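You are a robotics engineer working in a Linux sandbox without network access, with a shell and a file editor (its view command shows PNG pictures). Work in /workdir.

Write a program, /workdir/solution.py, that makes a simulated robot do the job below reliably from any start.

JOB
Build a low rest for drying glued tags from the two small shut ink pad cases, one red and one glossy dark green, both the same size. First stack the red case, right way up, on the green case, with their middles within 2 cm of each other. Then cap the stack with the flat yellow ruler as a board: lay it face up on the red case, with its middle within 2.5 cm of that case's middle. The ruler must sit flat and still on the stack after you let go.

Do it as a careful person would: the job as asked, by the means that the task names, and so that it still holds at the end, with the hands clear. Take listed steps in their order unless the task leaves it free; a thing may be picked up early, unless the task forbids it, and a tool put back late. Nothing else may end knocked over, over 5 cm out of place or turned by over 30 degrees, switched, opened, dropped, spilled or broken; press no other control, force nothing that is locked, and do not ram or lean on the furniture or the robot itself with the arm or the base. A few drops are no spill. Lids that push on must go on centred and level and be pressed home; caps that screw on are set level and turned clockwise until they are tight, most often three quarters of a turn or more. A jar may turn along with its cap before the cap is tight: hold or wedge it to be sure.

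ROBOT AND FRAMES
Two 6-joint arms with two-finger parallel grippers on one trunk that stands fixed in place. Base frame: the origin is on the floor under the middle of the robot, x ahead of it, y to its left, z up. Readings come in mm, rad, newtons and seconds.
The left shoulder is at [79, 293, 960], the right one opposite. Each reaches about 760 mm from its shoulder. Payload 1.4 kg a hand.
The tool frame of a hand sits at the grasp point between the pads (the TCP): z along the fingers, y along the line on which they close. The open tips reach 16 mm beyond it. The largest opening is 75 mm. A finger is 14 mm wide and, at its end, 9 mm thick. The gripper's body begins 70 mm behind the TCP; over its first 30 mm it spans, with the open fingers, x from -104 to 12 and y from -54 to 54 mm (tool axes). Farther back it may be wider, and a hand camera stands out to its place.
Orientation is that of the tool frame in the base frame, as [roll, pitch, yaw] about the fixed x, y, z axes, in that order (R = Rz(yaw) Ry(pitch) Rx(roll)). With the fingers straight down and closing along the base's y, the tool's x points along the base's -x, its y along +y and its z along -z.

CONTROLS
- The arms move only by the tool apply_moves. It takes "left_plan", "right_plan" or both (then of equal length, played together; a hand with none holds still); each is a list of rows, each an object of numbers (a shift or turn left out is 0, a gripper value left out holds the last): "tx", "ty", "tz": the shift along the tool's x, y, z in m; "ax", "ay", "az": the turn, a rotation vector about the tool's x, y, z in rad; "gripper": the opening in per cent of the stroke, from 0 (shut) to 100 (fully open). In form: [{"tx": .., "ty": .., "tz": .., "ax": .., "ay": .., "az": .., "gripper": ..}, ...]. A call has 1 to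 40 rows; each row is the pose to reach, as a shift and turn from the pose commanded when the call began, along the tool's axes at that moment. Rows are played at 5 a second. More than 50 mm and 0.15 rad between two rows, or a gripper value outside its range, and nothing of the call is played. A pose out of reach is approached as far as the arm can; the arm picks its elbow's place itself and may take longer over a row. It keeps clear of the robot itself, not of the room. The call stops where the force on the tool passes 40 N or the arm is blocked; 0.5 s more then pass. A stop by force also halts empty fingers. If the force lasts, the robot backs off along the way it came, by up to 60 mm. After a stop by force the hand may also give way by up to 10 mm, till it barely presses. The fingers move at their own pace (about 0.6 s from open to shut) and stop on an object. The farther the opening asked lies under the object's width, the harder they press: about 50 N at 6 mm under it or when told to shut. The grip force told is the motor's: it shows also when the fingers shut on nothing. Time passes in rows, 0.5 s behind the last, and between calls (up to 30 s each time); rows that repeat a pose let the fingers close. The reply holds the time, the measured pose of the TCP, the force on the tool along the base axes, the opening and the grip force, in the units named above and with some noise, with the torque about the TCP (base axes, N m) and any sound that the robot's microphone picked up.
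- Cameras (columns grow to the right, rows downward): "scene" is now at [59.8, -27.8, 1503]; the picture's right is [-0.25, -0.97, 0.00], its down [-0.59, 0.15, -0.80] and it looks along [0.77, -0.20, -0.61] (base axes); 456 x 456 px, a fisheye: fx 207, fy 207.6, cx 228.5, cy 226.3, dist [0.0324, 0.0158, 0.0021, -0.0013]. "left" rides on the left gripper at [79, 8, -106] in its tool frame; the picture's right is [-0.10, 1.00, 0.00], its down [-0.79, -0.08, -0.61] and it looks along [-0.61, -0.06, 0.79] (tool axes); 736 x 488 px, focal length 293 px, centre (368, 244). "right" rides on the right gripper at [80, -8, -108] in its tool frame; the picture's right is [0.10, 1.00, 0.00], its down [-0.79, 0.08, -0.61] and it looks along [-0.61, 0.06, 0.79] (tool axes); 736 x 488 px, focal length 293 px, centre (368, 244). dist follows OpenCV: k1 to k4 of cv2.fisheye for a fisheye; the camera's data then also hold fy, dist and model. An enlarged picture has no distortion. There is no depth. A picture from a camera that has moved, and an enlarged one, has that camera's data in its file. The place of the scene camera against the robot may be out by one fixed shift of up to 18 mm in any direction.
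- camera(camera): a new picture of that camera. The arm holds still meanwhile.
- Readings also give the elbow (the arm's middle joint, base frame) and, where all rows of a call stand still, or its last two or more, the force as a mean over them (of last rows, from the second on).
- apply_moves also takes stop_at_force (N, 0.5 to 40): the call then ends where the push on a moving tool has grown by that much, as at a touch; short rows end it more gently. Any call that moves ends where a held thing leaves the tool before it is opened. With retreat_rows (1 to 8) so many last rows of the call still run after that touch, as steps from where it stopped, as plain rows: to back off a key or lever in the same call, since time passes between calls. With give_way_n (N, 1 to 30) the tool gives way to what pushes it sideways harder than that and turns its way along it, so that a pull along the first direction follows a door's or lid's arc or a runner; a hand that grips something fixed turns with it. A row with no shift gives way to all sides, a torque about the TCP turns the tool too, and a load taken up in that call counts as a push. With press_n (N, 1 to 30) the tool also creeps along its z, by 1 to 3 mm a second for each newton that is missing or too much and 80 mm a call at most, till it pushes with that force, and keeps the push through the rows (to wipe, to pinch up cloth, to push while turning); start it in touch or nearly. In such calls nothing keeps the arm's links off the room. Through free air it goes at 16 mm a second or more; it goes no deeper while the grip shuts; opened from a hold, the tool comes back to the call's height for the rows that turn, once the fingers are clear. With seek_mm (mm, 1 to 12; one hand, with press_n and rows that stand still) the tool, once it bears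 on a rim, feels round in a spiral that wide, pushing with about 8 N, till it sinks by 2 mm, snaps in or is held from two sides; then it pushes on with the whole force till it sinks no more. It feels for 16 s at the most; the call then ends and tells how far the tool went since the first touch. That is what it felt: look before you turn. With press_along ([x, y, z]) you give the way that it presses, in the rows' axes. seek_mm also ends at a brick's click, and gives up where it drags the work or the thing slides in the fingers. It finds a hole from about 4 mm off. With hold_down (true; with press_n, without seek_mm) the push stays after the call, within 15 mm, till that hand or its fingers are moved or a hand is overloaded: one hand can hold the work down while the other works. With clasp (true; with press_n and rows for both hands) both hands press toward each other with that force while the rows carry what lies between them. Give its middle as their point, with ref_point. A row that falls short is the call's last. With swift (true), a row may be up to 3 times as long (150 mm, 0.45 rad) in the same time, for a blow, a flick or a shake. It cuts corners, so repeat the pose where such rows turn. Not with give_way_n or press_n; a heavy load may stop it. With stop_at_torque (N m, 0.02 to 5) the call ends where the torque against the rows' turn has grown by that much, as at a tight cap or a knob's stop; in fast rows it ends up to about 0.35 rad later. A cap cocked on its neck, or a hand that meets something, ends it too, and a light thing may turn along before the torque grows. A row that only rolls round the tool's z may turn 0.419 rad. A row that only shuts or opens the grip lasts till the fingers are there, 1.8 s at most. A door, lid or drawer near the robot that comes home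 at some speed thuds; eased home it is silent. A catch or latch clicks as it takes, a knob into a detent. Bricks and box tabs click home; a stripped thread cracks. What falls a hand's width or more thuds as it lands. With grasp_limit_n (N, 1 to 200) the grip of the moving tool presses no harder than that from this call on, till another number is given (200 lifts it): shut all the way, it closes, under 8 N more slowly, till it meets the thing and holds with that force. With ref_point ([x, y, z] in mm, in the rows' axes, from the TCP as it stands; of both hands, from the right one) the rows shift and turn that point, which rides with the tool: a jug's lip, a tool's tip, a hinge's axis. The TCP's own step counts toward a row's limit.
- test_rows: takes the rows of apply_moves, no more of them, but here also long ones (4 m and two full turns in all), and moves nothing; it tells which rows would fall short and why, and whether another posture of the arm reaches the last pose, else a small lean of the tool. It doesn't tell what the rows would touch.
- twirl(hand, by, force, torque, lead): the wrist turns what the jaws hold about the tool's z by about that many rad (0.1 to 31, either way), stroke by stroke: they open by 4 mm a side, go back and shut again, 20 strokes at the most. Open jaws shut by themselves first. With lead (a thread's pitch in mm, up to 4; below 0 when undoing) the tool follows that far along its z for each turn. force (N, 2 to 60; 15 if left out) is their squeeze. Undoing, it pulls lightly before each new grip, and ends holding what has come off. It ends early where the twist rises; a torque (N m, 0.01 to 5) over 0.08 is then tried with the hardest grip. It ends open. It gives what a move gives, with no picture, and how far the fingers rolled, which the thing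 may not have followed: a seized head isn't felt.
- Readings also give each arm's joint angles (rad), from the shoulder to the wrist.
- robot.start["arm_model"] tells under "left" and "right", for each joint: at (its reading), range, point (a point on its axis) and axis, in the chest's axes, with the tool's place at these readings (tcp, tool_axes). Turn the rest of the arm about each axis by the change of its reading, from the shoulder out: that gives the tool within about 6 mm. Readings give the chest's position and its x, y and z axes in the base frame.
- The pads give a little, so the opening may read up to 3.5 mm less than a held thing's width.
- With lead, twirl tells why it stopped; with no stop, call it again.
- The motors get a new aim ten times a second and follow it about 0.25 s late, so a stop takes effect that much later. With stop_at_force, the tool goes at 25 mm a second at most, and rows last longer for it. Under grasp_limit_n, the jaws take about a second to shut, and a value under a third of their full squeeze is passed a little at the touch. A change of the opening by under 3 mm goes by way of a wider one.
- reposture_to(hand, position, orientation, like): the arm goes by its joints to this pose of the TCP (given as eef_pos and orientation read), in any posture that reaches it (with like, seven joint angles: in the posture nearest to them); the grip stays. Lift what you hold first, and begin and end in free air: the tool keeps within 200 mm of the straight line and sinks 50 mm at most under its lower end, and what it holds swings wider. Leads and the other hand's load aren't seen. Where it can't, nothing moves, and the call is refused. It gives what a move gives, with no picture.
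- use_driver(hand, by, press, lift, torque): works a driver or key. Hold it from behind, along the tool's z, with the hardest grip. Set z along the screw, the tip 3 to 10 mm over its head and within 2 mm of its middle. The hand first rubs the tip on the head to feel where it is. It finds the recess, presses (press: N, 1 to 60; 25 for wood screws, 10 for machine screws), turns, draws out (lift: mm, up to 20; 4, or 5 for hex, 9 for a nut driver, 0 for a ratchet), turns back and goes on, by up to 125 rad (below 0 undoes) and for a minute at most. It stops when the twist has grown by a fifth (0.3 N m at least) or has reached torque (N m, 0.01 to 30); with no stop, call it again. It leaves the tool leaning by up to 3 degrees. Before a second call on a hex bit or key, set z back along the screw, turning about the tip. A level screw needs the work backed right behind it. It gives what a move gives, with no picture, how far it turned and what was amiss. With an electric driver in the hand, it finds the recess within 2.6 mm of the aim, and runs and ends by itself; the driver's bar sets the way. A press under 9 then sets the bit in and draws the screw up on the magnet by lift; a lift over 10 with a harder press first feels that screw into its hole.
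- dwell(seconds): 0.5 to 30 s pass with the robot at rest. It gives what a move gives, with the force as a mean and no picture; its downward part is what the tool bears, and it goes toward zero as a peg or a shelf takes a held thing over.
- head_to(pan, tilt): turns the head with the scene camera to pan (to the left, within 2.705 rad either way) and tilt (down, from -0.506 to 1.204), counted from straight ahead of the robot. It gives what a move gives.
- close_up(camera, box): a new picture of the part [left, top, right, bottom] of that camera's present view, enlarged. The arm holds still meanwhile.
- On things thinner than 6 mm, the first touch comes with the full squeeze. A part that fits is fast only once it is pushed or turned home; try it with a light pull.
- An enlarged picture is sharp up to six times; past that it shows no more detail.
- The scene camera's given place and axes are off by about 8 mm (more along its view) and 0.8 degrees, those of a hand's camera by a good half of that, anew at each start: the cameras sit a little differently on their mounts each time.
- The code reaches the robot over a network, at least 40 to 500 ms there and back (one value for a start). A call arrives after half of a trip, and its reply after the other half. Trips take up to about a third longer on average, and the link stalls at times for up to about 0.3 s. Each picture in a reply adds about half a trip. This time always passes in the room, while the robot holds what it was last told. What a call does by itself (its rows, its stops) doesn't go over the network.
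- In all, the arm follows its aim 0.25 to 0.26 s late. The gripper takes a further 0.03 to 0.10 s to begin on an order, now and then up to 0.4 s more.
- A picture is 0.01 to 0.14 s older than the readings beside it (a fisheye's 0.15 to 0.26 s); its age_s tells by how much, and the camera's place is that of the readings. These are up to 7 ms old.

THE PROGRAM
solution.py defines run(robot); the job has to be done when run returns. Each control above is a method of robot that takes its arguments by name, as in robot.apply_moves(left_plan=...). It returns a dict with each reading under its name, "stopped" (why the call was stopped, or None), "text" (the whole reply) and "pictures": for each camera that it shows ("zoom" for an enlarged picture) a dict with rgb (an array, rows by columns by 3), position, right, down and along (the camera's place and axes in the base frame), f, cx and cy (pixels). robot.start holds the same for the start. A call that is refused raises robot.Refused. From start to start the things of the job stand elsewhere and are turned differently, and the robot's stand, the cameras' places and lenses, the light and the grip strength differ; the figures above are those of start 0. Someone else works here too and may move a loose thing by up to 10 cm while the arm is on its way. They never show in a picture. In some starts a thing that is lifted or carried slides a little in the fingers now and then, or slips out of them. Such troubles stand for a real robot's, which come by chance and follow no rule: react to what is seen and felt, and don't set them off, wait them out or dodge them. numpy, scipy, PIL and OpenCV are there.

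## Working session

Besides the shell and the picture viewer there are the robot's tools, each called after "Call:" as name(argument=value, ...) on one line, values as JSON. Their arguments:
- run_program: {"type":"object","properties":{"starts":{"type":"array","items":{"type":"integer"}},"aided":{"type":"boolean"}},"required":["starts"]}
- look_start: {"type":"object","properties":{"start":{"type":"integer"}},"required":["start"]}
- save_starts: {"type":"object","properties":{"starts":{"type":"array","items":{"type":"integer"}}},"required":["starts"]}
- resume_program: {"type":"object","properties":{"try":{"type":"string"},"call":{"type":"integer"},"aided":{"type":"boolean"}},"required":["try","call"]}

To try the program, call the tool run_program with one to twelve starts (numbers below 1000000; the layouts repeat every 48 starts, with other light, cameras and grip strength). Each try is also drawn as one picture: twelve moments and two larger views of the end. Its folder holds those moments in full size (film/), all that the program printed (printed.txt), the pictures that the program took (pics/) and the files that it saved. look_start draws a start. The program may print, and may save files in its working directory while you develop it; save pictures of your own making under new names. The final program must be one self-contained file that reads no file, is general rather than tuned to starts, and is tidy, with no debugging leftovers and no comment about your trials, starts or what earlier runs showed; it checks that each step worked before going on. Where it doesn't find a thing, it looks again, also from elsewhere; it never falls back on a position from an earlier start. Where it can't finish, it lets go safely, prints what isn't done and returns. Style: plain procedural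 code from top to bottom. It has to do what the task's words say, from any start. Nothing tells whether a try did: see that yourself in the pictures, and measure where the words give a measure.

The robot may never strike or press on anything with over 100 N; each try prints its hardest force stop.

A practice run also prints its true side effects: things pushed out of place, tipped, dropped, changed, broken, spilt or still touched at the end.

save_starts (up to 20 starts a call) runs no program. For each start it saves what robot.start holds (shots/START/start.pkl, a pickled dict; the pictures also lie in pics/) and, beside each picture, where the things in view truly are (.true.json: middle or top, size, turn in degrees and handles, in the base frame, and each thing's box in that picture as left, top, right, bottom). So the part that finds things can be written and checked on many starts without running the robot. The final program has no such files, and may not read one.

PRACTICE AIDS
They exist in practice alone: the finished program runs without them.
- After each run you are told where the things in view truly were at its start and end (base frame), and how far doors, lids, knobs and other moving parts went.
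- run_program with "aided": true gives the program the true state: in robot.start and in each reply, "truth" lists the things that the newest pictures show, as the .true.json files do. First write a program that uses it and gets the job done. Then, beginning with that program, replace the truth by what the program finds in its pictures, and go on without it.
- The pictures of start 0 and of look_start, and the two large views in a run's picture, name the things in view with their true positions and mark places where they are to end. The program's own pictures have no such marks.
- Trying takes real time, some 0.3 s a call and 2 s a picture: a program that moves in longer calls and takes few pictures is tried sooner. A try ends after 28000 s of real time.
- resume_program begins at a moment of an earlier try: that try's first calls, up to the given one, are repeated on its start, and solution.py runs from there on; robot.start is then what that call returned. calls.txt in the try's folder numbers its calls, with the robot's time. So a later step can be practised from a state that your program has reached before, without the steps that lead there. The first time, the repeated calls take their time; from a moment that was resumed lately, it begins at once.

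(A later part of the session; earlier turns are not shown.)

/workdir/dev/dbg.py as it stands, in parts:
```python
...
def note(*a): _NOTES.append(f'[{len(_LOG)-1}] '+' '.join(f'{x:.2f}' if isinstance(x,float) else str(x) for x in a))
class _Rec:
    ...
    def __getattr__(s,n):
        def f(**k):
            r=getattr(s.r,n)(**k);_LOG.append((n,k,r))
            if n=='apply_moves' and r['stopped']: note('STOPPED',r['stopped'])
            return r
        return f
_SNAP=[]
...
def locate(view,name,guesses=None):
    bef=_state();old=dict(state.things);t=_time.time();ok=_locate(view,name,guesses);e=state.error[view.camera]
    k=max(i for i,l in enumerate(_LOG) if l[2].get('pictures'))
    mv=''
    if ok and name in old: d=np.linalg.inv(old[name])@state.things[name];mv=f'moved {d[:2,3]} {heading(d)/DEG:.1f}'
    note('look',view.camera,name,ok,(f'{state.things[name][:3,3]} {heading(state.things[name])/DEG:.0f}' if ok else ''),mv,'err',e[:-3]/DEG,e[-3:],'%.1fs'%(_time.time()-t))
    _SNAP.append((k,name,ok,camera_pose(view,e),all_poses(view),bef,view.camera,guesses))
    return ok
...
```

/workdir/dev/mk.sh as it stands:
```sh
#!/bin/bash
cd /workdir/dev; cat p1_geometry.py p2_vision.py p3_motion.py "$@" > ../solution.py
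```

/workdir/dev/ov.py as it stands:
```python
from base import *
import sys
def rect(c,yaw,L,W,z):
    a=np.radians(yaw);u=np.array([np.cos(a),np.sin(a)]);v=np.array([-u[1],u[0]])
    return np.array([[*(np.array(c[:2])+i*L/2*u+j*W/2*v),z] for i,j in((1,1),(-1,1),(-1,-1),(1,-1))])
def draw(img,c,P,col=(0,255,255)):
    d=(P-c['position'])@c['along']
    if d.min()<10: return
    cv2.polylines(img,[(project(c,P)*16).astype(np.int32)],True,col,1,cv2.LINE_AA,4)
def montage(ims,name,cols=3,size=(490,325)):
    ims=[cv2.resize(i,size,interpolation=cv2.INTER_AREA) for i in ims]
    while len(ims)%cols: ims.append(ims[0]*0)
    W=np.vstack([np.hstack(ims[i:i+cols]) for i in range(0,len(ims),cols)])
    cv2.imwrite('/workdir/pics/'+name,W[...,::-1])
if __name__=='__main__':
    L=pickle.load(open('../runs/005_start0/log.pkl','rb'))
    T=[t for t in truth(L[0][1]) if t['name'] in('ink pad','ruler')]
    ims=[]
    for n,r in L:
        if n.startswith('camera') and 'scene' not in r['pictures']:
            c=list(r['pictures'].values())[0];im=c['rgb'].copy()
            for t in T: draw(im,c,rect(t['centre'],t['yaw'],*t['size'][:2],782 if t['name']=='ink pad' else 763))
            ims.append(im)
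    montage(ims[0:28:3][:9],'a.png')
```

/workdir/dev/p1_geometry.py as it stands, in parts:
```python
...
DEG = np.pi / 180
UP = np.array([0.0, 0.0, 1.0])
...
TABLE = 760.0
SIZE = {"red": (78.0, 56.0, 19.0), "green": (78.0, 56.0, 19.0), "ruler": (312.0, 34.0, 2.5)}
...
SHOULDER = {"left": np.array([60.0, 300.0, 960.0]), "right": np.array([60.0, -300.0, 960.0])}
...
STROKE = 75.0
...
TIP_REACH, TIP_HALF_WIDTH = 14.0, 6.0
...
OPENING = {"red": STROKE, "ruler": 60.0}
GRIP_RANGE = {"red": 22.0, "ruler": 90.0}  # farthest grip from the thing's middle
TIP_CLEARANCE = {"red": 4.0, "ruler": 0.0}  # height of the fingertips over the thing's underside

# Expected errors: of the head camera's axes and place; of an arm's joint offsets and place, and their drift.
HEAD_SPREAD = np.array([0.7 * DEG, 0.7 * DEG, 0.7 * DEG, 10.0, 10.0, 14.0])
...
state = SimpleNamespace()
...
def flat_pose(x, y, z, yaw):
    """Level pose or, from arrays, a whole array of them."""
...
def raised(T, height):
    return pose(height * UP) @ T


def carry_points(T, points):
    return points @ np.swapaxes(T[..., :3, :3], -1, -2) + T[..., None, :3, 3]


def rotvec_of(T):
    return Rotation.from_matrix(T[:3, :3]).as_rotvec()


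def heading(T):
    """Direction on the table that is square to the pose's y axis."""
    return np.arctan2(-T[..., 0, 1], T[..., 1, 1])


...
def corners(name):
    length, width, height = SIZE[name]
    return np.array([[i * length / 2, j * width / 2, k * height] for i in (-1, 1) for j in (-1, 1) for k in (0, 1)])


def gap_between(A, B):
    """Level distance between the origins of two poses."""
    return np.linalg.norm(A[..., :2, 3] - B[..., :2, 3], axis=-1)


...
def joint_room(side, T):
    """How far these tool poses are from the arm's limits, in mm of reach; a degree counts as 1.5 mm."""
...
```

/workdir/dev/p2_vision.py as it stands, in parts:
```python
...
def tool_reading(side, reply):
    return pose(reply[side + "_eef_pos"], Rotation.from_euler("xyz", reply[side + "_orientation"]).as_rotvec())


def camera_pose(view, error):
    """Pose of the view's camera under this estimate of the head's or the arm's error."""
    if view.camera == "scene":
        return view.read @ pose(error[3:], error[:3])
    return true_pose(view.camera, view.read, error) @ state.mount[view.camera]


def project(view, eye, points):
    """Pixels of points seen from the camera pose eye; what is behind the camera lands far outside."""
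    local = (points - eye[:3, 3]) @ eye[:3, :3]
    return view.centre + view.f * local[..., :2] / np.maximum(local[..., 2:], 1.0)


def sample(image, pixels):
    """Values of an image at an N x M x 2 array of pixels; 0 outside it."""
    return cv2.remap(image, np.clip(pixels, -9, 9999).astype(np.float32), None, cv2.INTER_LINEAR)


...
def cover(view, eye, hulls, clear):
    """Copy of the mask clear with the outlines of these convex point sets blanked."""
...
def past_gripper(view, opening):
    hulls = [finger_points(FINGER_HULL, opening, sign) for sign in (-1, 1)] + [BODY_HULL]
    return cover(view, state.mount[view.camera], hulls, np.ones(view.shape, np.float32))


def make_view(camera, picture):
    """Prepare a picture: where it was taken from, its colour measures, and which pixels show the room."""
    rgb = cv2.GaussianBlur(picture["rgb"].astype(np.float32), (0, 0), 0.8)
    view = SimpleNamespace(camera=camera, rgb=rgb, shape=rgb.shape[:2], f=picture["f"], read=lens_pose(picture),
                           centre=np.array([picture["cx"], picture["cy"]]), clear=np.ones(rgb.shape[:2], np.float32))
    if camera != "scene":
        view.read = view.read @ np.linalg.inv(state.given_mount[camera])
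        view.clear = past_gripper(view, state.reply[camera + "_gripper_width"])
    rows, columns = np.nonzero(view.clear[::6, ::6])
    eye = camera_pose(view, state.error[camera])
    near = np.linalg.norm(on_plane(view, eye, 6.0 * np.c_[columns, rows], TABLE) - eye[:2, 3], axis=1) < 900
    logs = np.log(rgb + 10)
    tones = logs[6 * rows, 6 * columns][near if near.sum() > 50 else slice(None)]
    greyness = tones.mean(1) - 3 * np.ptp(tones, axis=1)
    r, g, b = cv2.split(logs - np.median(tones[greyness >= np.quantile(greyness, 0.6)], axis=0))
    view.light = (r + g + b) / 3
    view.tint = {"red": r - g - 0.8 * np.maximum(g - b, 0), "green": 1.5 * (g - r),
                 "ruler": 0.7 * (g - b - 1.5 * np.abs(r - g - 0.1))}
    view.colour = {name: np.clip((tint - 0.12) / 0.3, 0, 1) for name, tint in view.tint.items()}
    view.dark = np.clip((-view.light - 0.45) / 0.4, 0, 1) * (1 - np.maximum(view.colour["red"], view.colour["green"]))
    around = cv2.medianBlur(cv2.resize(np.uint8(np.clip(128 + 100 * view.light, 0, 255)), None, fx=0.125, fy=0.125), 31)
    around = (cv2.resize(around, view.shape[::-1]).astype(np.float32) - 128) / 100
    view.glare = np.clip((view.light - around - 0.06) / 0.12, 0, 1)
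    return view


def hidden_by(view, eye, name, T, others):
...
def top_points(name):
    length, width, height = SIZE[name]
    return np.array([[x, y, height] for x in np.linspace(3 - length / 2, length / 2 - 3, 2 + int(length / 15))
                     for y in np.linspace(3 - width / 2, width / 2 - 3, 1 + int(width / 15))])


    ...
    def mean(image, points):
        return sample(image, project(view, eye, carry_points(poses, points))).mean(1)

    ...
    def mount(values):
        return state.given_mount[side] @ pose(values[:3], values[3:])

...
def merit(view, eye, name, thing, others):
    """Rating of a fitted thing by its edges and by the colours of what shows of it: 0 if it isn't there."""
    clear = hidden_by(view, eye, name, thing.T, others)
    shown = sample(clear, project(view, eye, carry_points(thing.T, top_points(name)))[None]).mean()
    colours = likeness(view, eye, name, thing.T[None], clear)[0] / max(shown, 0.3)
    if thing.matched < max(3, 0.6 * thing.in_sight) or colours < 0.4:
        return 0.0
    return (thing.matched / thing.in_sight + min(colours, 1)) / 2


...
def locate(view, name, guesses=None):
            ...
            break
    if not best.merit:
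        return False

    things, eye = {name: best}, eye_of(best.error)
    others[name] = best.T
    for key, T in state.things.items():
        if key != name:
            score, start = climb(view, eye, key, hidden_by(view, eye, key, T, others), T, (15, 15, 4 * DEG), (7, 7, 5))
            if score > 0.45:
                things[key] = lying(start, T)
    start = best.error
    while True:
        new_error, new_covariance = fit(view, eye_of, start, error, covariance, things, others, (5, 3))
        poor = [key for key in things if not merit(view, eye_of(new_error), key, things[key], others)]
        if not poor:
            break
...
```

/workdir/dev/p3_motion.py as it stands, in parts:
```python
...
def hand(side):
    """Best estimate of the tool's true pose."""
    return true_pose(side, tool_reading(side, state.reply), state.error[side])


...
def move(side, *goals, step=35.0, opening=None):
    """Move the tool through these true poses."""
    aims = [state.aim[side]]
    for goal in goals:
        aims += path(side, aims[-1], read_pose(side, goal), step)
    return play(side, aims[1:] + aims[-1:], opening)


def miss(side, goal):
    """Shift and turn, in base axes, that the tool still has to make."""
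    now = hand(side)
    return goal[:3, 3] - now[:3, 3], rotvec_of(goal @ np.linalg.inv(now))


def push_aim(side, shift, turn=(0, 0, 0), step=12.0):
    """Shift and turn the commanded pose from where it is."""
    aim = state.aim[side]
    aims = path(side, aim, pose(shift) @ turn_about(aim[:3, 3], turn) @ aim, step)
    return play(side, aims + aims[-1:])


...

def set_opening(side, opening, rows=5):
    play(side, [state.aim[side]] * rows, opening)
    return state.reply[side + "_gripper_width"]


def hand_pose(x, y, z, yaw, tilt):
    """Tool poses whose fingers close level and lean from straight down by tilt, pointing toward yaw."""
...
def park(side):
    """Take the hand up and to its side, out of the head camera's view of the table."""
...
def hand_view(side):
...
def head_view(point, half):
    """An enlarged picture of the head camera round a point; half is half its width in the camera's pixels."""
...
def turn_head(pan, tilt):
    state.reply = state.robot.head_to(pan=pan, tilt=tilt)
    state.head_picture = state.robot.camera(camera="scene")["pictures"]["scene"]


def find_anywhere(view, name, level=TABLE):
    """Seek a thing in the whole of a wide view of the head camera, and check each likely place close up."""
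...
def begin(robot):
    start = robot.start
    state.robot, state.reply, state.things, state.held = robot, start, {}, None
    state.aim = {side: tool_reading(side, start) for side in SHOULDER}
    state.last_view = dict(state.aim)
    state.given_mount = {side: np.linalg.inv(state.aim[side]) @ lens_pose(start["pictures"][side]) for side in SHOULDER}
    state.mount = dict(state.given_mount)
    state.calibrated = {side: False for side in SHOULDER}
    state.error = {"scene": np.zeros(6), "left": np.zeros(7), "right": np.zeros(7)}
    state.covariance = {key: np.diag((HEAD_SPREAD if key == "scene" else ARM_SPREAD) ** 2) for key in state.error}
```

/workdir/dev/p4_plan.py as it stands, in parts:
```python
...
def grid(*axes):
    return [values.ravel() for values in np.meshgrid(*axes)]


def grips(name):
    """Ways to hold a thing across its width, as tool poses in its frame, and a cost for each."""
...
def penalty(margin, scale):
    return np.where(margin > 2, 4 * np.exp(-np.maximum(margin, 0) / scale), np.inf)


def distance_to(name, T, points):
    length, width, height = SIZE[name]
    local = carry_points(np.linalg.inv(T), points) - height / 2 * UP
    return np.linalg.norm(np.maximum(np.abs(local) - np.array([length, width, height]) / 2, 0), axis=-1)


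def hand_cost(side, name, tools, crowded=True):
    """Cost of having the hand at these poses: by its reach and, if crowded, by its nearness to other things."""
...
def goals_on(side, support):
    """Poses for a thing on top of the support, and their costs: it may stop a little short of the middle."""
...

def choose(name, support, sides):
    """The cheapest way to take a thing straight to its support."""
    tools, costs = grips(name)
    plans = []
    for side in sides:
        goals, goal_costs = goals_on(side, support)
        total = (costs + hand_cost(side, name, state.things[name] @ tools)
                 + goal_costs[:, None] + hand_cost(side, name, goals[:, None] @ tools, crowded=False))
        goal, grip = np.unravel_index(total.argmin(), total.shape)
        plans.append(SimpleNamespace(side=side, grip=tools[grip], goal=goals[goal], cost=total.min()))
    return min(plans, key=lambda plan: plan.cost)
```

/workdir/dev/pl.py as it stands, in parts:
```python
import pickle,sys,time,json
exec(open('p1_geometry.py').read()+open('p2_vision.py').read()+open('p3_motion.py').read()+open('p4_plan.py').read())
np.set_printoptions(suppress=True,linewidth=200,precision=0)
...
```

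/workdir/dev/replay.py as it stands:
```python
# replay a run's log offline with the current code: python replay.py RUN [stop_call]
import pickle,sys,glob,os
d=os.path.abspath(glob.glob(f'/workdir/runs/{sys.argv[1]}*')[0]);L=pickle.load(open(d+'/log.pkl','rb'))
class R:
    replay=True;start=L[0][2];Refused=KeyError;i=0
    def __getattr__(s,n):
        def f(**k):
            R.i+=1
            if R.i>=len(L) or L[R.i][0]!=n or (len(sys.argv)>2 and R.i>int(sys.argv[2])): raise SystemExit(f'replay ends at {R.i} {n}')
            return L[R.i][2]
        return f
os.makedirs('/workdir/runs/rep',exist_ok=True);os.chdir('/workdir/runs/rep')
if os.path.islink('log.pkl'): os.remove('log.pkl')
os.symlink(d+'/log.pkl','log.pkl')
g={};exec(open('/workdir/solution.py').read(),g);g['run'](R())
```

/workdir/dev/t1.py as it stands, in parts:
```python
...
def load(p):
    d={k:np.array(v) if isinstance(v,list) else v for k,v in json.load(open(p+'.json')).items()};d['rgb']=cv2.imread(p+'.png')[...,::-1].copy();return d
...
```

```bash
cd /workdir/dev; python - <<'E'
s=open('p4_plan.py').read()
a=s.index('def choose')
s=s[:a]+'''def free_spots(name):
    """Poses on bare table, as the head camera last saw it, and their costs."""
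    x, y, yaw = grid(np.arange(380, 621, 40), np.arange(-160, 201, 40), np.arange(0, 2 * np.pi, 15 * DEG))
    spots = flat_pose(x, y, TABLE, yaw)
    points = carry_points(spots, top_points(name) * [1 + 40 / SIZE[name][0], 1 + 40 / SIZE[name][1], 0])
    view = state.wide
    costs = 20 * sample(view.clutter, project(view, camera_pose(view, state.error["scene"]), points)).mean(1)
    for other, T in state.things.items():
        if other != name:
            costs = costs + penalty(distance_to(other, T, points).min(1), 5.0)
    best = np.argsort(costs)[:800]
    return spots[best], costs[best]


def choose(name, support, sides):
    """The cheapest next carry of a thing toward its support: straight there, or to a spot for a new grip."""
    tools, grip_costs = grips(name)

    def cheapest(side, goals, goal_costs, final):
        if state.held:
            options, costs = np.linalg.inv(state.held.T)[None], 0
        else:
            options, costs = tools, grip_costs + hand_cost(side, name, state.things[name] @ tools)
        total = costs + goal_costs[:, None] + hand_cost(side, name, goals[:, None] @ options, crowded=not final)
        goal, grip = np.unravel_index(total.argmin(), total.shape)
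        return SimpleNamespace(side=side, grip=options[grip], goal=goals[goal], final=final, cost=total.min())

    def onward(side, spots):
        goals, goal_costs = goals_on(side, support)
        ending = (goal_costs[:, None] + hand_cost(side, name, goals[:, None] @ tools, crowded=False)).min(0)
        return (grip_costs + ending + hand_cost(side, name, spots[:, None] @ tools)).min(1)

    plans = [cheapest(side, *goals_on(side, support), True) for side in sides]
    if min(plan.cost for plan in plans) > DETOUR_COST:
        spots, costs = free_spots(name)
        costs = costs + DETOUR_COST + np.minimum(*(onward(side, spots) for side in SHOULDER)).clip(max=50)
        plans += [cheapest(side, spots, costs, False) for side in sides]
    return min(plans, key=lambda plan: plan.cost)


def viewpoint(side, name, near, lowest):
    """A tool pose at least lowest above near, and close to it, from which the hand's camera sees the thing well."""
    ahead, aside, up = grid(np.arange(-180, 61, 20), np.arange(-75, 76, 25), lowest + np.arange(0, 91, 30))
    shifts = np.c_[ahead, aside, up] @ flat_pose(0, 0, 0, heading(near))[:3, :3].T
    poses = flat_pose(*shifts.T, 0) @ near
    lens, eye = state.lens[side], state.mount[side]
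    clear = past_gripper(lens, state.reply[side + "_gripper_width"] if state.held else OPENING.get(name, STROKE))
    if state.held:
        clear = cover(lens, eye, [carry_points(state.held.T, corners(state.held.name))], clear)
    clear = cv2.blur(clear, (41, 41), borderType=cv2.BORDER_CONSTANT)
    shown = sum(sample(clear, project(lens, eye, carry_points(np.linalg.inv(poses) @ state.things[name], points))).mean(1)
                for points in (corners(name), top_points(name))) / 2
    cost = np.linalg.norm(shifts, axis=1) / 100 - 5 * shown + np.minimum(penalty(joint_room(side, poses), 5.0), 50)
    return poses[cost.argmin()]
'''
open('p4_plan.py','w').write(s)

s=open('p1_geometry.py').read()
s=s.replace('''# height of the fingertips over the thing's underside
''','''# height of the fingertips over the thing's underside
DETOUR_COST = 3.0
''')
open('p1_geometry.py','w').write(s)

s=open('p2_vision.py').read()
s=s.replace('''    view.glare = np.clip((view.light - around - 0.06) / 0.12, 0, 1)
''','''    view.glare = np.clip((view.light - around - 0.06) / 0.12, 0, 1)
    odd = (np.ptp([r, g, b], axis=0) > 0.16) | (np.abs(view.light - around) > 0.25)
    view.clutter = cv2.medianBlur(np.uint8(odd), 5).astype(np.float32)
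''')
s=s.replace("if thing.matched < max(3, 0.6 * thing.in_sight) or colours < 0.4:","if thing.matched < max(2 if name == \"ruler\" else 3, 0.6 * thing.in_sight) or colours < 0.4:")
s=s.replace("T, (15, 15, 4 * DEG), (7, 7, 5))","T, (24, 24, 4 * DEG), (9, 9, 5))")
open('p2_vision.py','w').write(s)

s=open('p3_motion.py').read()
s=s.replace('''    state.mount = dict(state.given_mount)
''','''    state.mount = dict(state.given_mount)
    state.lens = {side: SimpleNamespace(camera=side, f=picture["f"], shape=picture["rgb"].shape[:2],
                                        centre=np.array([picture["cx"], picture["cy"]]))
                  for side, picture in start["pictures"].items()}
    state.sighted = {side: False for side in SHOULDER}
''')
s=s.replace('''def set_opening''','''def lower(side, goal, beyond=0.0):
    """Ease the tool down its line to goal, or up to beyond deeper, but only until something bears it.

    Tells whether it was borne. That shows in the aim running ahead of the tool by more than friction explains.
    """
    free_lag = 5.0
    for _ in range(30):
        shift, turn = miss(side, goal)
        left = beyond - shift[2]
        if left < 0.8:
            return False
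        before = tool_reading(side, state.reply)[2, 3]
        if not push_aim(side, [*(0.6 * shift[:2]), -np.clip(left / 2, 2, 3)], 0.6 * turn):
            return True
        height = tool_reading(side, state.reply)[2, 3]
        lag = height - state.aim[side][2, 3]
        note('  lower', miss(side, goal)[0], 'lag', lag, goal[:3, :3].T @ miss(side, goal)[1] / DEG, state.reply[side + '_contact_force'])
        if before - height > 1.0:
            free_lag = max(lag, 3.0)
        elif lag > free_lag + (5.0 if shift[2] > -6 else 10.0):
            return True
    return False


def relax(side):
    """Take the aim back to the height at which the tool is, so that it stops pressing."""
    push_aim(side, (tool_reading(side, state.reply)[2, 3] - state.aim[side][2, 3]) * UP)


def set_opening''')
open('p3_motion.py','w').write(s)
E
cat > p5_job.py <<'E'

# ---------------------------------------------------------------- the job

def look_at(side, name, near, lowest):
    """Bring the hand's camera to a view of a thing from above the tool pose near, and locate it."""
    opening = None if state.held else OPENING.get(name, STROKE) if state.calibrated[side] else STROKE
    for extra in (0, 50):
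        if not move(side, viewpoint(side, name, near, lowest + extra), opening=opening):
            return False
        if locate(hand_view(side), name):
            return True
    return False


def sight(side, name):
    """First look with an arm: steep and from high up, because its readings may still be far out."""
    place = state.things[name][:3, 3]
    out = place - SHOULDER[side]
    near = hand_pose(*place, np.arctan2(out[1], out[0]), np.interp(np.linalg.norm(out[:2]), [450, 700], [0.1, 0.5]))
    state.sighted[side] = look_at(side, name, near, 140)
    return state.sighted[side]


def alike(A, B, distance, angle):
    return gap_between(A, B) < distance and np.linalg.norm(rotvec_of(np.linalg.inv(A) @ B)) < angle


def take(plan, name, support):
    """Pick a thing up; gives the plan as it stands then, or None."""
    side = plan.side
    if not state.sighted[side] and not sight(side, name):
        return None
    for _ in range(4):
        grasp = state.things[name] @ plan.grip
        if not look_at(side, name, grasp, 70):
            return None
        plan = choose(name, support, [side])
        note('plan', describe(plan))
        if plan.cost == np.inf:
            return None
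        if not alike(grasp, state.things[name] @ plan.grip, 25, 15 * DEG):
            continue
        grasp = state.things[name] @ plan.grip
        if not move(side, raised(grasp, 60), raised(grasp, 28), step=20.0, opening=OPENING[name]):
            return None
        if locate(hand_view(side), name) and alike(grasp, state.things[name] @ plan.grip, 10, 6 * DEG):
            break
        move(side, raised(hand(side), 45))
    else:
        return None

    grasp = state.things[name] @ plan.grip
    move(side, raised(grasp, 14), step=10.0)
    borne = lower(side, grasp, 7.0 if name == "ruler" else 0.0)
    locate(hand_view(side), name)
    note('down', borne, miss(side, state.things[name] @ plan.grip)[0])
    width = set_opening(side, 0, rows=7)
    note('width', width)
    if abs(width - SIZE[name][1] + 1) > 4:
        set_opening(side, OPENING[name])
        move(side, raised(hand(side), 70), step=15.0)
        return None
    T = np.linalg.inv(hand(side)) @ state.things.pop(name)
    T[1, 3] = 0
    state.held = SimpleNamespace(side=side, name=name, T=T)
    hand_view(side)
    move(side, raised(hand(side), 20), step=8.0)
    move(side, raised(hand(side), 55), step=15.0)
    hand_view(side)
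    note('width', state.reply[side + '_gripper_width'])
    return plan


def put(plan, name, support):
    side = plan.side
    tool = plan.goal @ np.linalg.inv(state.held.T)
    if plan.final:
        look_at(side, support, tool, 40)
        plan = choose(name, support, [side])
        note('plan', describe(plan))
    tool = plan.goal @ plan.grip
    move(side, raised(tool, 40), raised(tool, 16), step=20.0)
    locate(hand_view(side), support)
    borne = lower(side, tool, 7.0 if name == "red" else 0.0)
    note('down', borne, miss(side, tool)[0])
    relax(side)
    hand_view(side)
    state.things[name] = hand(side) @ state.held.T
    state.things[name] = flat_pose(*state.things[name][:2, 3], plan.goal[2, 3], heading(state.things[name]))
    state.held = None
    set_opening(side, SIZE[name][1] + 8, rows=3)
    set_opening(side, SIZE[name][1] + 18, rows=3)
    move(side, raised(hand(side), 20), step=8.0)
    move(side, raised(hand(side), 50), step=20.0)
    locate(hand_view(side), name)


def survey():
    for side in SHOULDER:
        park(side)
    turn_head(0.0, 0.95)
    state.wide = head_view([560, 0, TABLE], 85)
    for name in SIZE:
        if name in state.things:
            locate(head_view(state.things[name][:3, 3], 48 if name == "ruler" else 38), name)
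        else:
            find_anywhere(state.wide, name)


def run(robot):
    begin(robot)
    survey()
    for name, support in (("red", "green"), ("ruler", "red")):
        for _ in range(2):
            plan = choose(name, support, SHOULDER)
            note('plan', describe(plan))
            plan = take(plan, name, support)
            if plan:
                put(plan, name, support)
            survey()
            if plan and plan.final:
                break
E
cat >> dbg.py <<'E'
def describe(p):
    g=p.grip;tilt=np.arctan2(-g[2,0],-g[2,2]);d=np.array([np.cos(heading(g)),np.sin(heading(g))])
    return f'{p.side} cost {p.cost:.1f} tilt {tilt/DEG:.0f} back {-g[:2,3]@d-TIP_REACH*np.sin(tilt):.0f} final {p.final} goal {p.goal[:3,3]} {heading(p.goal)/DEG:.0f}'
E
python - <<'E'
s=open('/workdir/dev/dbg.py').read()
s=s.replace("            return r\n","""            if n=='camera' and 'truth' in r and k['camera']!='scene':
                T=r['truth'];T=T['things'] if isinstance(T,dict) else T
                note('   truth',' | '.join(f"{t['name'][:5]} {t['centre']} {t.get('yaw',t.get('now'))} {t.get('tilt','')}" for t in T if t['name'] in('ink pad','ruler') or 'pad lid' in t['name'] and abs(t['now'])>0.5))
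            return r
""")
open('/workdir/dev/dbg.py','w').write(s)
E
./mk.sh p4_plan.py p5_job.py dbg.py; python replay.py 008 9
```

```text
replay ends at 10 camera
```

Call:
run_program(starts=[1], aided=true)

```text
start 1: the program crashed; ended at 72 s after 60 calls; force stops 0; side effects: none; picture: runs/009_start1/film.png
truly, at the start (base frame, mm): ink pad middle [441.0, -57.0, 768.0], turned -96.0 degrees; ink pad middle [580.0, -112.0, 768.0], turned 173.0 degrees; ruler middle [503.0, 141.0, 761.0], turned -54.0 degrees; red ink pad lid middle [439.0, -56.0, 778.0], turned to -0.0 degrees (shut 0.0, open 150.0); green ink pad lid middle [580.0, -110.0, 778.0], turned to -0.0 degrees (shut 0.0, open 150.0); card scrap middle [445.0, 325.0, 760.0], turned -31.0 degrees; black card strip middle [564.0, 246.0, 760.0]; gift tag middle [336.0, 435.0, 760.0], turned 53.0 degrees; patterned paper strip middle [637.0, 210.0, 761.0]; gift tag middle [276.0, 488.0, 760.0], turned 40.0 degrees; journal card middle [421.0, 506.0, 760.0], turned -49.0 degrees
truly, at the end (base frame, mm): ink pad middle [513.0, -59.0, 768.0], turned -133.0 degrees; ink pad middle [585.0, -125.0, 768.0], turned 174.0 degrees; ruler middle [503.0, 141.0, 761.0], turned -54.0 degrees; gift tag middle [276.0, 488.0, 760.0], turned 40.0 degrees; gift tag middle [336.0, 435.0, 760.0], turned 53.0 degrees; gift tag middle [226.0, 552.0, 760.0], turned 57.0 degrees; journal card middle [421.0, 506.0, 760.0], turned -49.0 degrees; journal card middle [357.0, 576.0, 760.0], turned -40.0 degrees; journal card middle [283.0, 636.0, 760.0], turned -52.0 degrees; card scrap middle [445.0, 325.0, 760.0], turned -31.0 degrees; corner rounder lever middle [552.0, 474.0,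 809.0], turned to -0.0 degrees (shut 0.0, open 16.0); rubber stamp middle [502.0, 594.0, 773.0], turned -41.0 degrees; corner rounder middle [541.0, 463.0, 783.0], turned -45.0 degrees; black card strip middle [564.0, 246.0, 760.0]; pencil middle [368.0, 792.0, 764.0], turned 43.0 degrees
truly, parts that move: red ink pad lid turns from 0 (shut) to 150 (open) degrees: -0 at the start, -0 to -0 on the way, -0 at the end; green ink pad lid turns from 0 (shut) to 150 (open) degrees: -0 at the start, -0 to -0 on the way, -0 at the end; corner rounder lever turns from 0 (shut) to 16 (open) degrees: -0 at the start, -0 to -0 on the way, -0 at the end; punch pliers handle turns from 0 (shut) to 19 (open) degrees: -0 at the start, -0 to -0 on the way, -0 at the end
Traceback (most recent call last):
  File "solution.py", line 1050, in run
    try: _run(_Rec(robot))
         ~~~~^^^^^^^^^^^^^
  File "solution.py", line 1009, in run
    plan = choose(name, support, SHOULDER)
  File "solution.py", line 873, in choose
    plans = [cheapest(side, *goals_on(side, support), True) for side in sides]
             ~~~~~~~~^^^^^^^^^^^^^^^^^^^^^^^^^^^^^^^^^^^^^^
  File "solution.py", line 863, in cheapest
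    options, costs = tools, grip_costs + hand_cost(side, name, state.things[name] @ tools)
                                                               ~~~~~~~~~~~~^^^^^^
KeyError: 'ruler'
```

```bash
cd /workdir; cat runs/009_start1/notes.txt; cd dev; python show.py 009
```

```text
[6] look scene red True [430.5 -46.6 760. ] 84  err [ 0.  0. -0.] [-0.2 -1.  -3. ] 0.3s
[7] look scene green True [ 568.2 -101.3  760. ] -7  err [-0.3 -0.   0. ] [ 0.3 -5.  -2.6] 0.2s
[8] look scene ruler False   err [-0.3 -0.   0. ] [ 0.3 -5.  -2.6] 0.0s
[8] plan right cost 0.1 tilt 28 back 0 final True goal [ 568.2 -101.3  779. ] 23
[10]    truth ink p [441.0, -57.0, 768.0] -96.0 0 | ink p [580.0, -112.0, 768.0] 173.0 0 | ruler [503.0, 141.0, 761.0] -54.0 0
[10] look right red True [430.2 -46.5 760. ] 84 moved [ 0.1 -0.5] 0.3 err [ 0.8 -1.7  2.  -0. ] [-17.5  12.4   1.1] 0.8s
[12]    truth ink p [441.0, -57.0, 768.0] -96.0 0 | ink p [580.0, -112.0, 768.0] 173.0 0 | ruler [503.0, 141.0, 761.0] -54.0 0
[12] look right red True [431.  -47.5 760. ] 84 moved [-0.9 -0.9] -0.4 err [ 0.7 -2.   1.9 -0.6] [-19.7  13.    0.6] 0.4s
[12] plan right cost 0.1 tilt 28 back 0 final True goal [ 570. -103.  779.] 17
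[14]    truth ink p [480.0, 18.0, 768.0] -97.0 0 | ink p [580.0, -112.0, 768.0] 173.0 0 | ruler [503.0, 141.0, 761.0] -54.0 0
[14] look right red True [469.8  28.5 760. ] 82 moved [ 79.7 -30.2] -1.2 err [ 0.6 -2.1  1.9 -0.7] [-20.7  12.4   0.6] 0.8s
[17]    truth ink p [480.0, 18.0, 768.0] -97.0 0 | ink p [580.0, -112.0, 768.0] 173.0 0 | ruler [503.0, 141.0, 761.0] -54.0 0
[17] look right red True [469.6  28.5 760. ] 83 moved [0.1 0.3] 0.3 err [ 0.6 -2.2  2.  -0.7] [-21.1  12.8  -0.6] 0.3s
[17] plan right cost 0.1 tilt 28 back 0 final True goal [ 570. -103.  779.] 17
[19]    truth ink p [480.0, 18.0, 768.0] -97.0 0 | ink p [580.0, -112.0, 768.0] 173.0 0 | ruler [503.0, 141.0, 761.0] -54.0 0
[19] look right red True [469.4  28.8 760. ] 83 moved [0.3 0.2] 0.0 err [ 0.5 -2.1  2.  -0.7] [-21.2  12.8  -1. ] 0.3s
[21]   lower [  0.6   1.2 -15.9] lag 4.92 [ 0.1  0.  -0.1] [-3.3, -2.3, 1.3]
[22]   lower [  0.3   0.1 -12.9] lag 4.92 [-0.  -0.  -0.1] [-2.7, -1.8, 1.3]
[23]   lower [ 0.7  0.2 -9.7] lag 4.72 [ 0.1 -0.2 -0.1] [0.4, -0.8, 0.4]
[24]   lower [ 0.1 -0.3 -7.2] lag 5.22 [ 0.1 -0.2 -0.1] [-2.8, -2.2, 0.6]
[25]   lower [-1.7 -1.2 -5.3] lag 6.22 [-0.1  0.1  0.3] [-1.2, -1.3, 1.2]
[26]   lower [-1.8 -1.5 -4.8] lag 8.35 [-0.2  0.2  0.4] [0.1, 0.2, 1.8]
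[27]   lower [-0.5 -0.7 -1.3] lag 7.24 [-0.1  0.1  0.3] [0.1, -0.6, 1.0]
[28]   lower [1.  1.  3.6] lag 4.44 [ 0.2 -0.2 -0. ] [-5.1, -2.2, 0.3]
[29]    truth ink p [480.0, 18.0, 768.0] -97.0 0 | ink p [580.0, -112.0, 768.0] 173.0 0 | ruler [503.0, 141.0, 761.0] -54.0 0
[29] look right red True [469.7  28.6 760. ] 83 moved [-0.2 -0.3] 0.0 err [ 0.5 -2.1  2.1 -0.7] [-21.2  12.9  -1.5] 0.7s
[29] down False [1.5 0.9 4.2]
[30] width 54.70
[31]    truth ink p [480.0, 19.0, 768.0] -98.0 0 | ink p [580.0, -112.0, 768.0] 173.0 0 | ruler [503.0, 141.0, 761.0] -54.0 0
[34]    truth ink p [469.0, 12.0, 813.0] -97.0 4 | ink p [580.0, -112.0, 768.0] 173.0 0 | ruler [503.0, 141.0, 761.0] -54.0 0
[34] width 54.70
[35] STOPPED stopped in row 12 (right hand): the held thing left the tool; the commanded pose is now the measured one
[35] plan right cost 0.0 tilt 28 back 1 final True goal [ 570. -103.  779.] 17
[37]    truth ink p [513.0, -59.0, 768.0] -133.0 0 | ink p [580.0, -112.0, 768.0] 173.0 0 | ruler [503.0, 141.0, 761.0] -54.0 0
[37] look right green True [ 568.1 -102.1  760. ] -8 moved [-2.   0.6] -0.0 err [ 0.6 -2.2  1.9 -0.4] [-19.3  11.3  -0.4] 0.4s
[38]   lower [ -1.8   0.1 -19.4] lag 5.15 [-0.   0.3 -0.1] [-1.8, -0.7, 0.8]
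[39]   lower [  0.1   0.7 -16.7] lag 5.55 [-0.   0.  -0.1] [1.2, -0.3, 1.0]
[40]   lower [  0.7   0.9 -14.2] lag 6.05 [-0.  -0.1 -0.1] [-1.7, -0.4, 1.2]
[41]   lower [  1.3   0.4 -10.4] lag 5.25 [ 0.1 -0.4  0. ] [-1.9, -0.9, 0.6]
[42]   lower [-1.  -0.9 -7.9] lag 5.65 [0.  0.3 0. ] [1.3, 0.4, 2.0]
[43]   lower [-0.  -0.4 -5.4] lag 6.25 [0.  0.2 0. ] [4.7, 1.5, 0.9]
[44]   lower [ 0.8  0.2 -1.4] lag 5.25 [-0.1 -0.4  0. ] [-5.1, -2.2, 0.9]
[45]   lower [-2.2 -0.7 -1.2] lag 7.95 [-0.   0.5 -0.1] [2.2, 0.9, 1.9]
[46]   lower [-1.8 -1.4 -1.4] lag 11.15 [0.  0.5 0. ] [-1.1, -0.9, 2.8]
[46] down True [-1.8 -1.4 -1.4]
[48]    truth ink p [513.0, -59.0, 768.0] -133.0 0 | ink p [581.0, -111.0, 768.0] 173.0 0 | ruler [503.0, 141.0, 761.0] -54.0 0
[53]    truth ink p [513.0, -59.0, 768.0] -133.0 0 | ink p [585.0, -125.0, 768.0] 174.0 0 | ruler [503.0, 141.0, 761.0] -54.0 0
[53] look right red True [493.2 -51.9 779. ] 47 moved [-60.1  71.2] 29.3 err [ 0.7 -1.9  1.3  0.1] [-19.2  12.7   0.4] 0.8s
[58] look scene red True [491.4 -47.3 779. ] 47 moved [2.1 4.5] 0.1 err [-0.5 -0.2  0.2] [ 1.9 -9.8 -9.1] 0.3s
[59] look scene green True [ 574.6 -115.7  760. ] -6 moved [0.4 0.1] -0.0 err [-0.8 -0.3  0.3] [  3.8 -14.  -13.4] 0.4s
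[60] look scene ruler False   err [-0.8 -0.3  0.3] [  3.8 -14.  -13.4] 0.1s
```

View /workdir/pics/a.png

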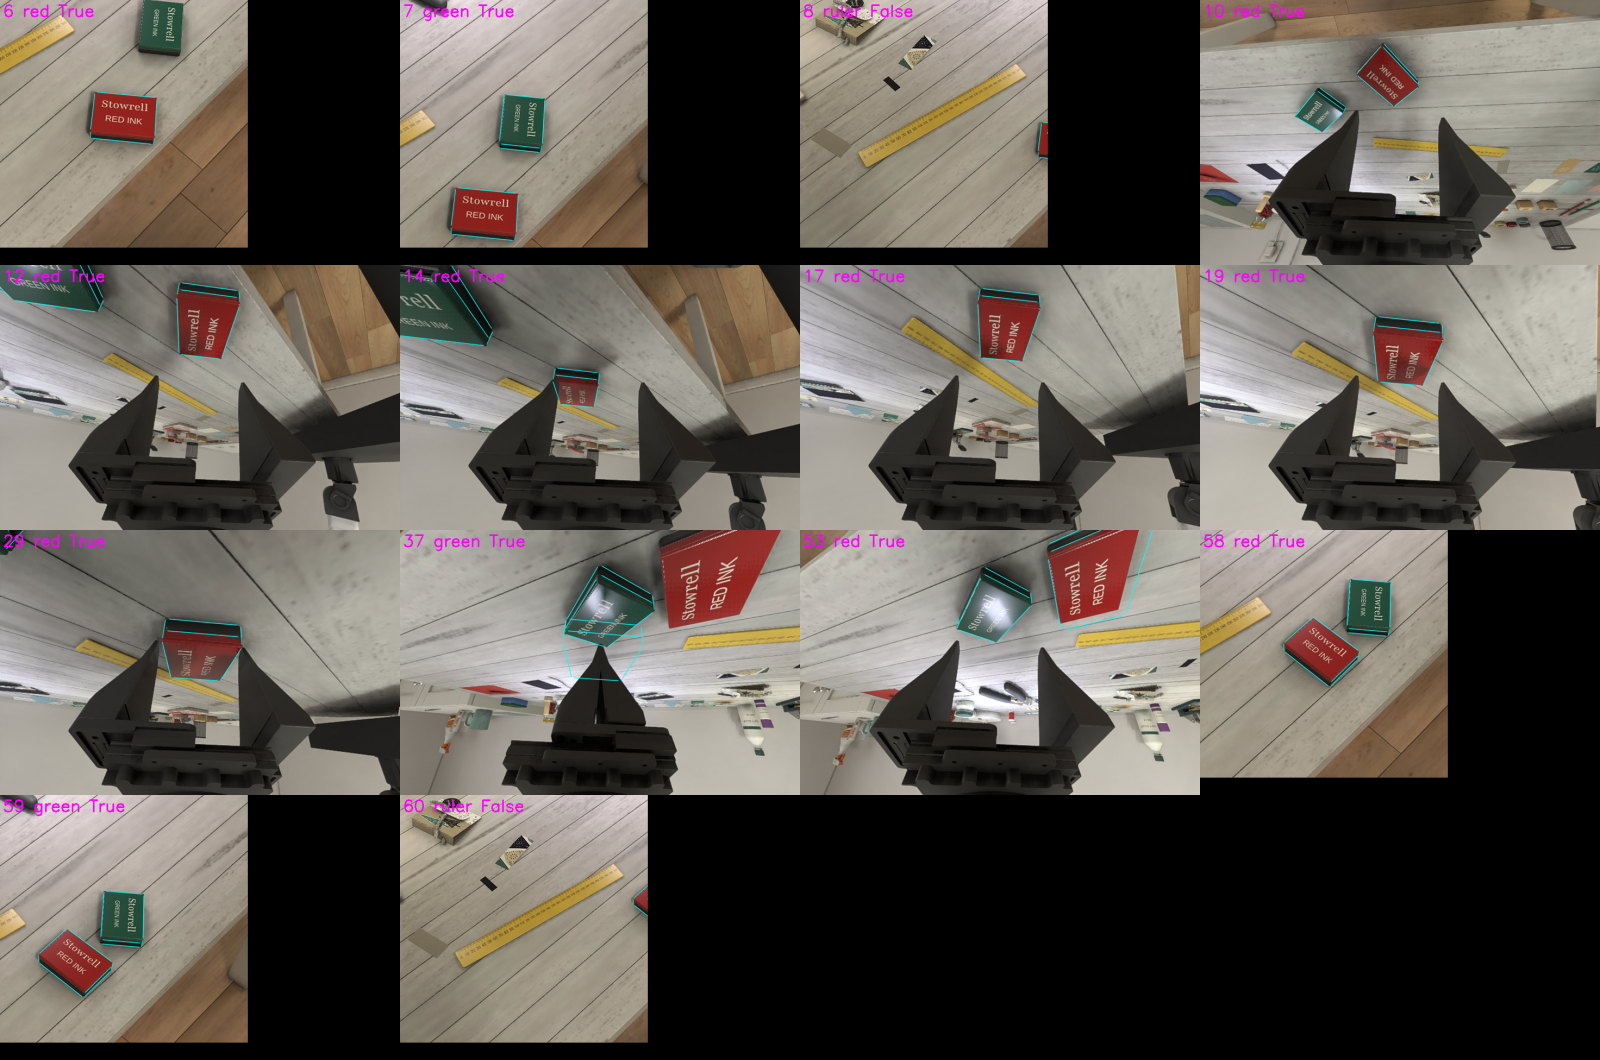

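```bash
cd /workdir/dev; python look.py 009 8; python - <<'E'
import pickle,cv2,numpy as np
from ov import montage
L=pickle.load(open('../runs/009_start1/log.pkl','rb'))
ims=[L[k][2]['pictures']['right']['rgb'][110:360,190:565] for k in(29,31,34)]
a=cv2.imread('../pics/a.png')[...,::-1];ims.append(a[:,:a.shape[1]//2] if a.shape[1]>1100 else a)
montage(ims,'b.png',2,(750,500))
for k in(30,32,33,35): print(L[k][2]['text'][:900] if k==35 else (L[k][2]['right_eef_pos'],L[k][2]['right_gripper_force']))
E
```

```text
fit [-0.3 -0.   0. ] [ 0.5 -5.2 -2.6]
   ruler [476.  174.4 760. ] 125.6 2 4 like 0.76 merit 0.00 top:no col[-1.   0.7] top:no top[-0.7  0.5]
locate False
([480.4, 5.1, 776.1], 57.0)
([474.5, 1.2, 780.8], 57.1)
([470.1, -1.6, 822.7], 56.9)
time_s: 44.9
left_eef_pos: [289.3, 449.0, 1012.7]
left_orientation: [3.133, 0.106, -2.838]
left_contact_force: [-0.3, -0.2, 0.9]
left_torque: [-0.01, -0.01, 0.02]
left_gripper_width: 75.1
left_gripper_force: 0.1
left_joint angles: [-0.548, 0.079, 0.0, 1.602, 1.356, 1.553, -0.243]
left_elbow: [95.5, 321.3, 1222.3]
right_eef_pos: [552.2, -46.7, 836.5]
right_orientation: [3.093, 0.448, -2.854]
right_contact_force: [0.0, 0.0, 0.1]
right_torque: [0.02, 0.02, 0.02]
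right_gripper_width: 0.1
right_gripper_force: 39.4
right_joint angles: [0.471, 0.976, 0.0, 0.981, 0.735, 1.602, 0.166]
right_elbow: [270.8, -192.4, 1109.4]
right joints allow a turn about the tool's z of: [1.92, -2.269]
chest position: [-0.1, 0.2, 959.9]
chest axes: [[1.0, 0.0, 0.0], [0.0, 1.0, 0.0], [0.0, 0.0, 1.0]]
head pan, tilt: [0.002, 0.948]
stopped in row 12 (right hand): the held thing left the tool; the commanded pose is no
```

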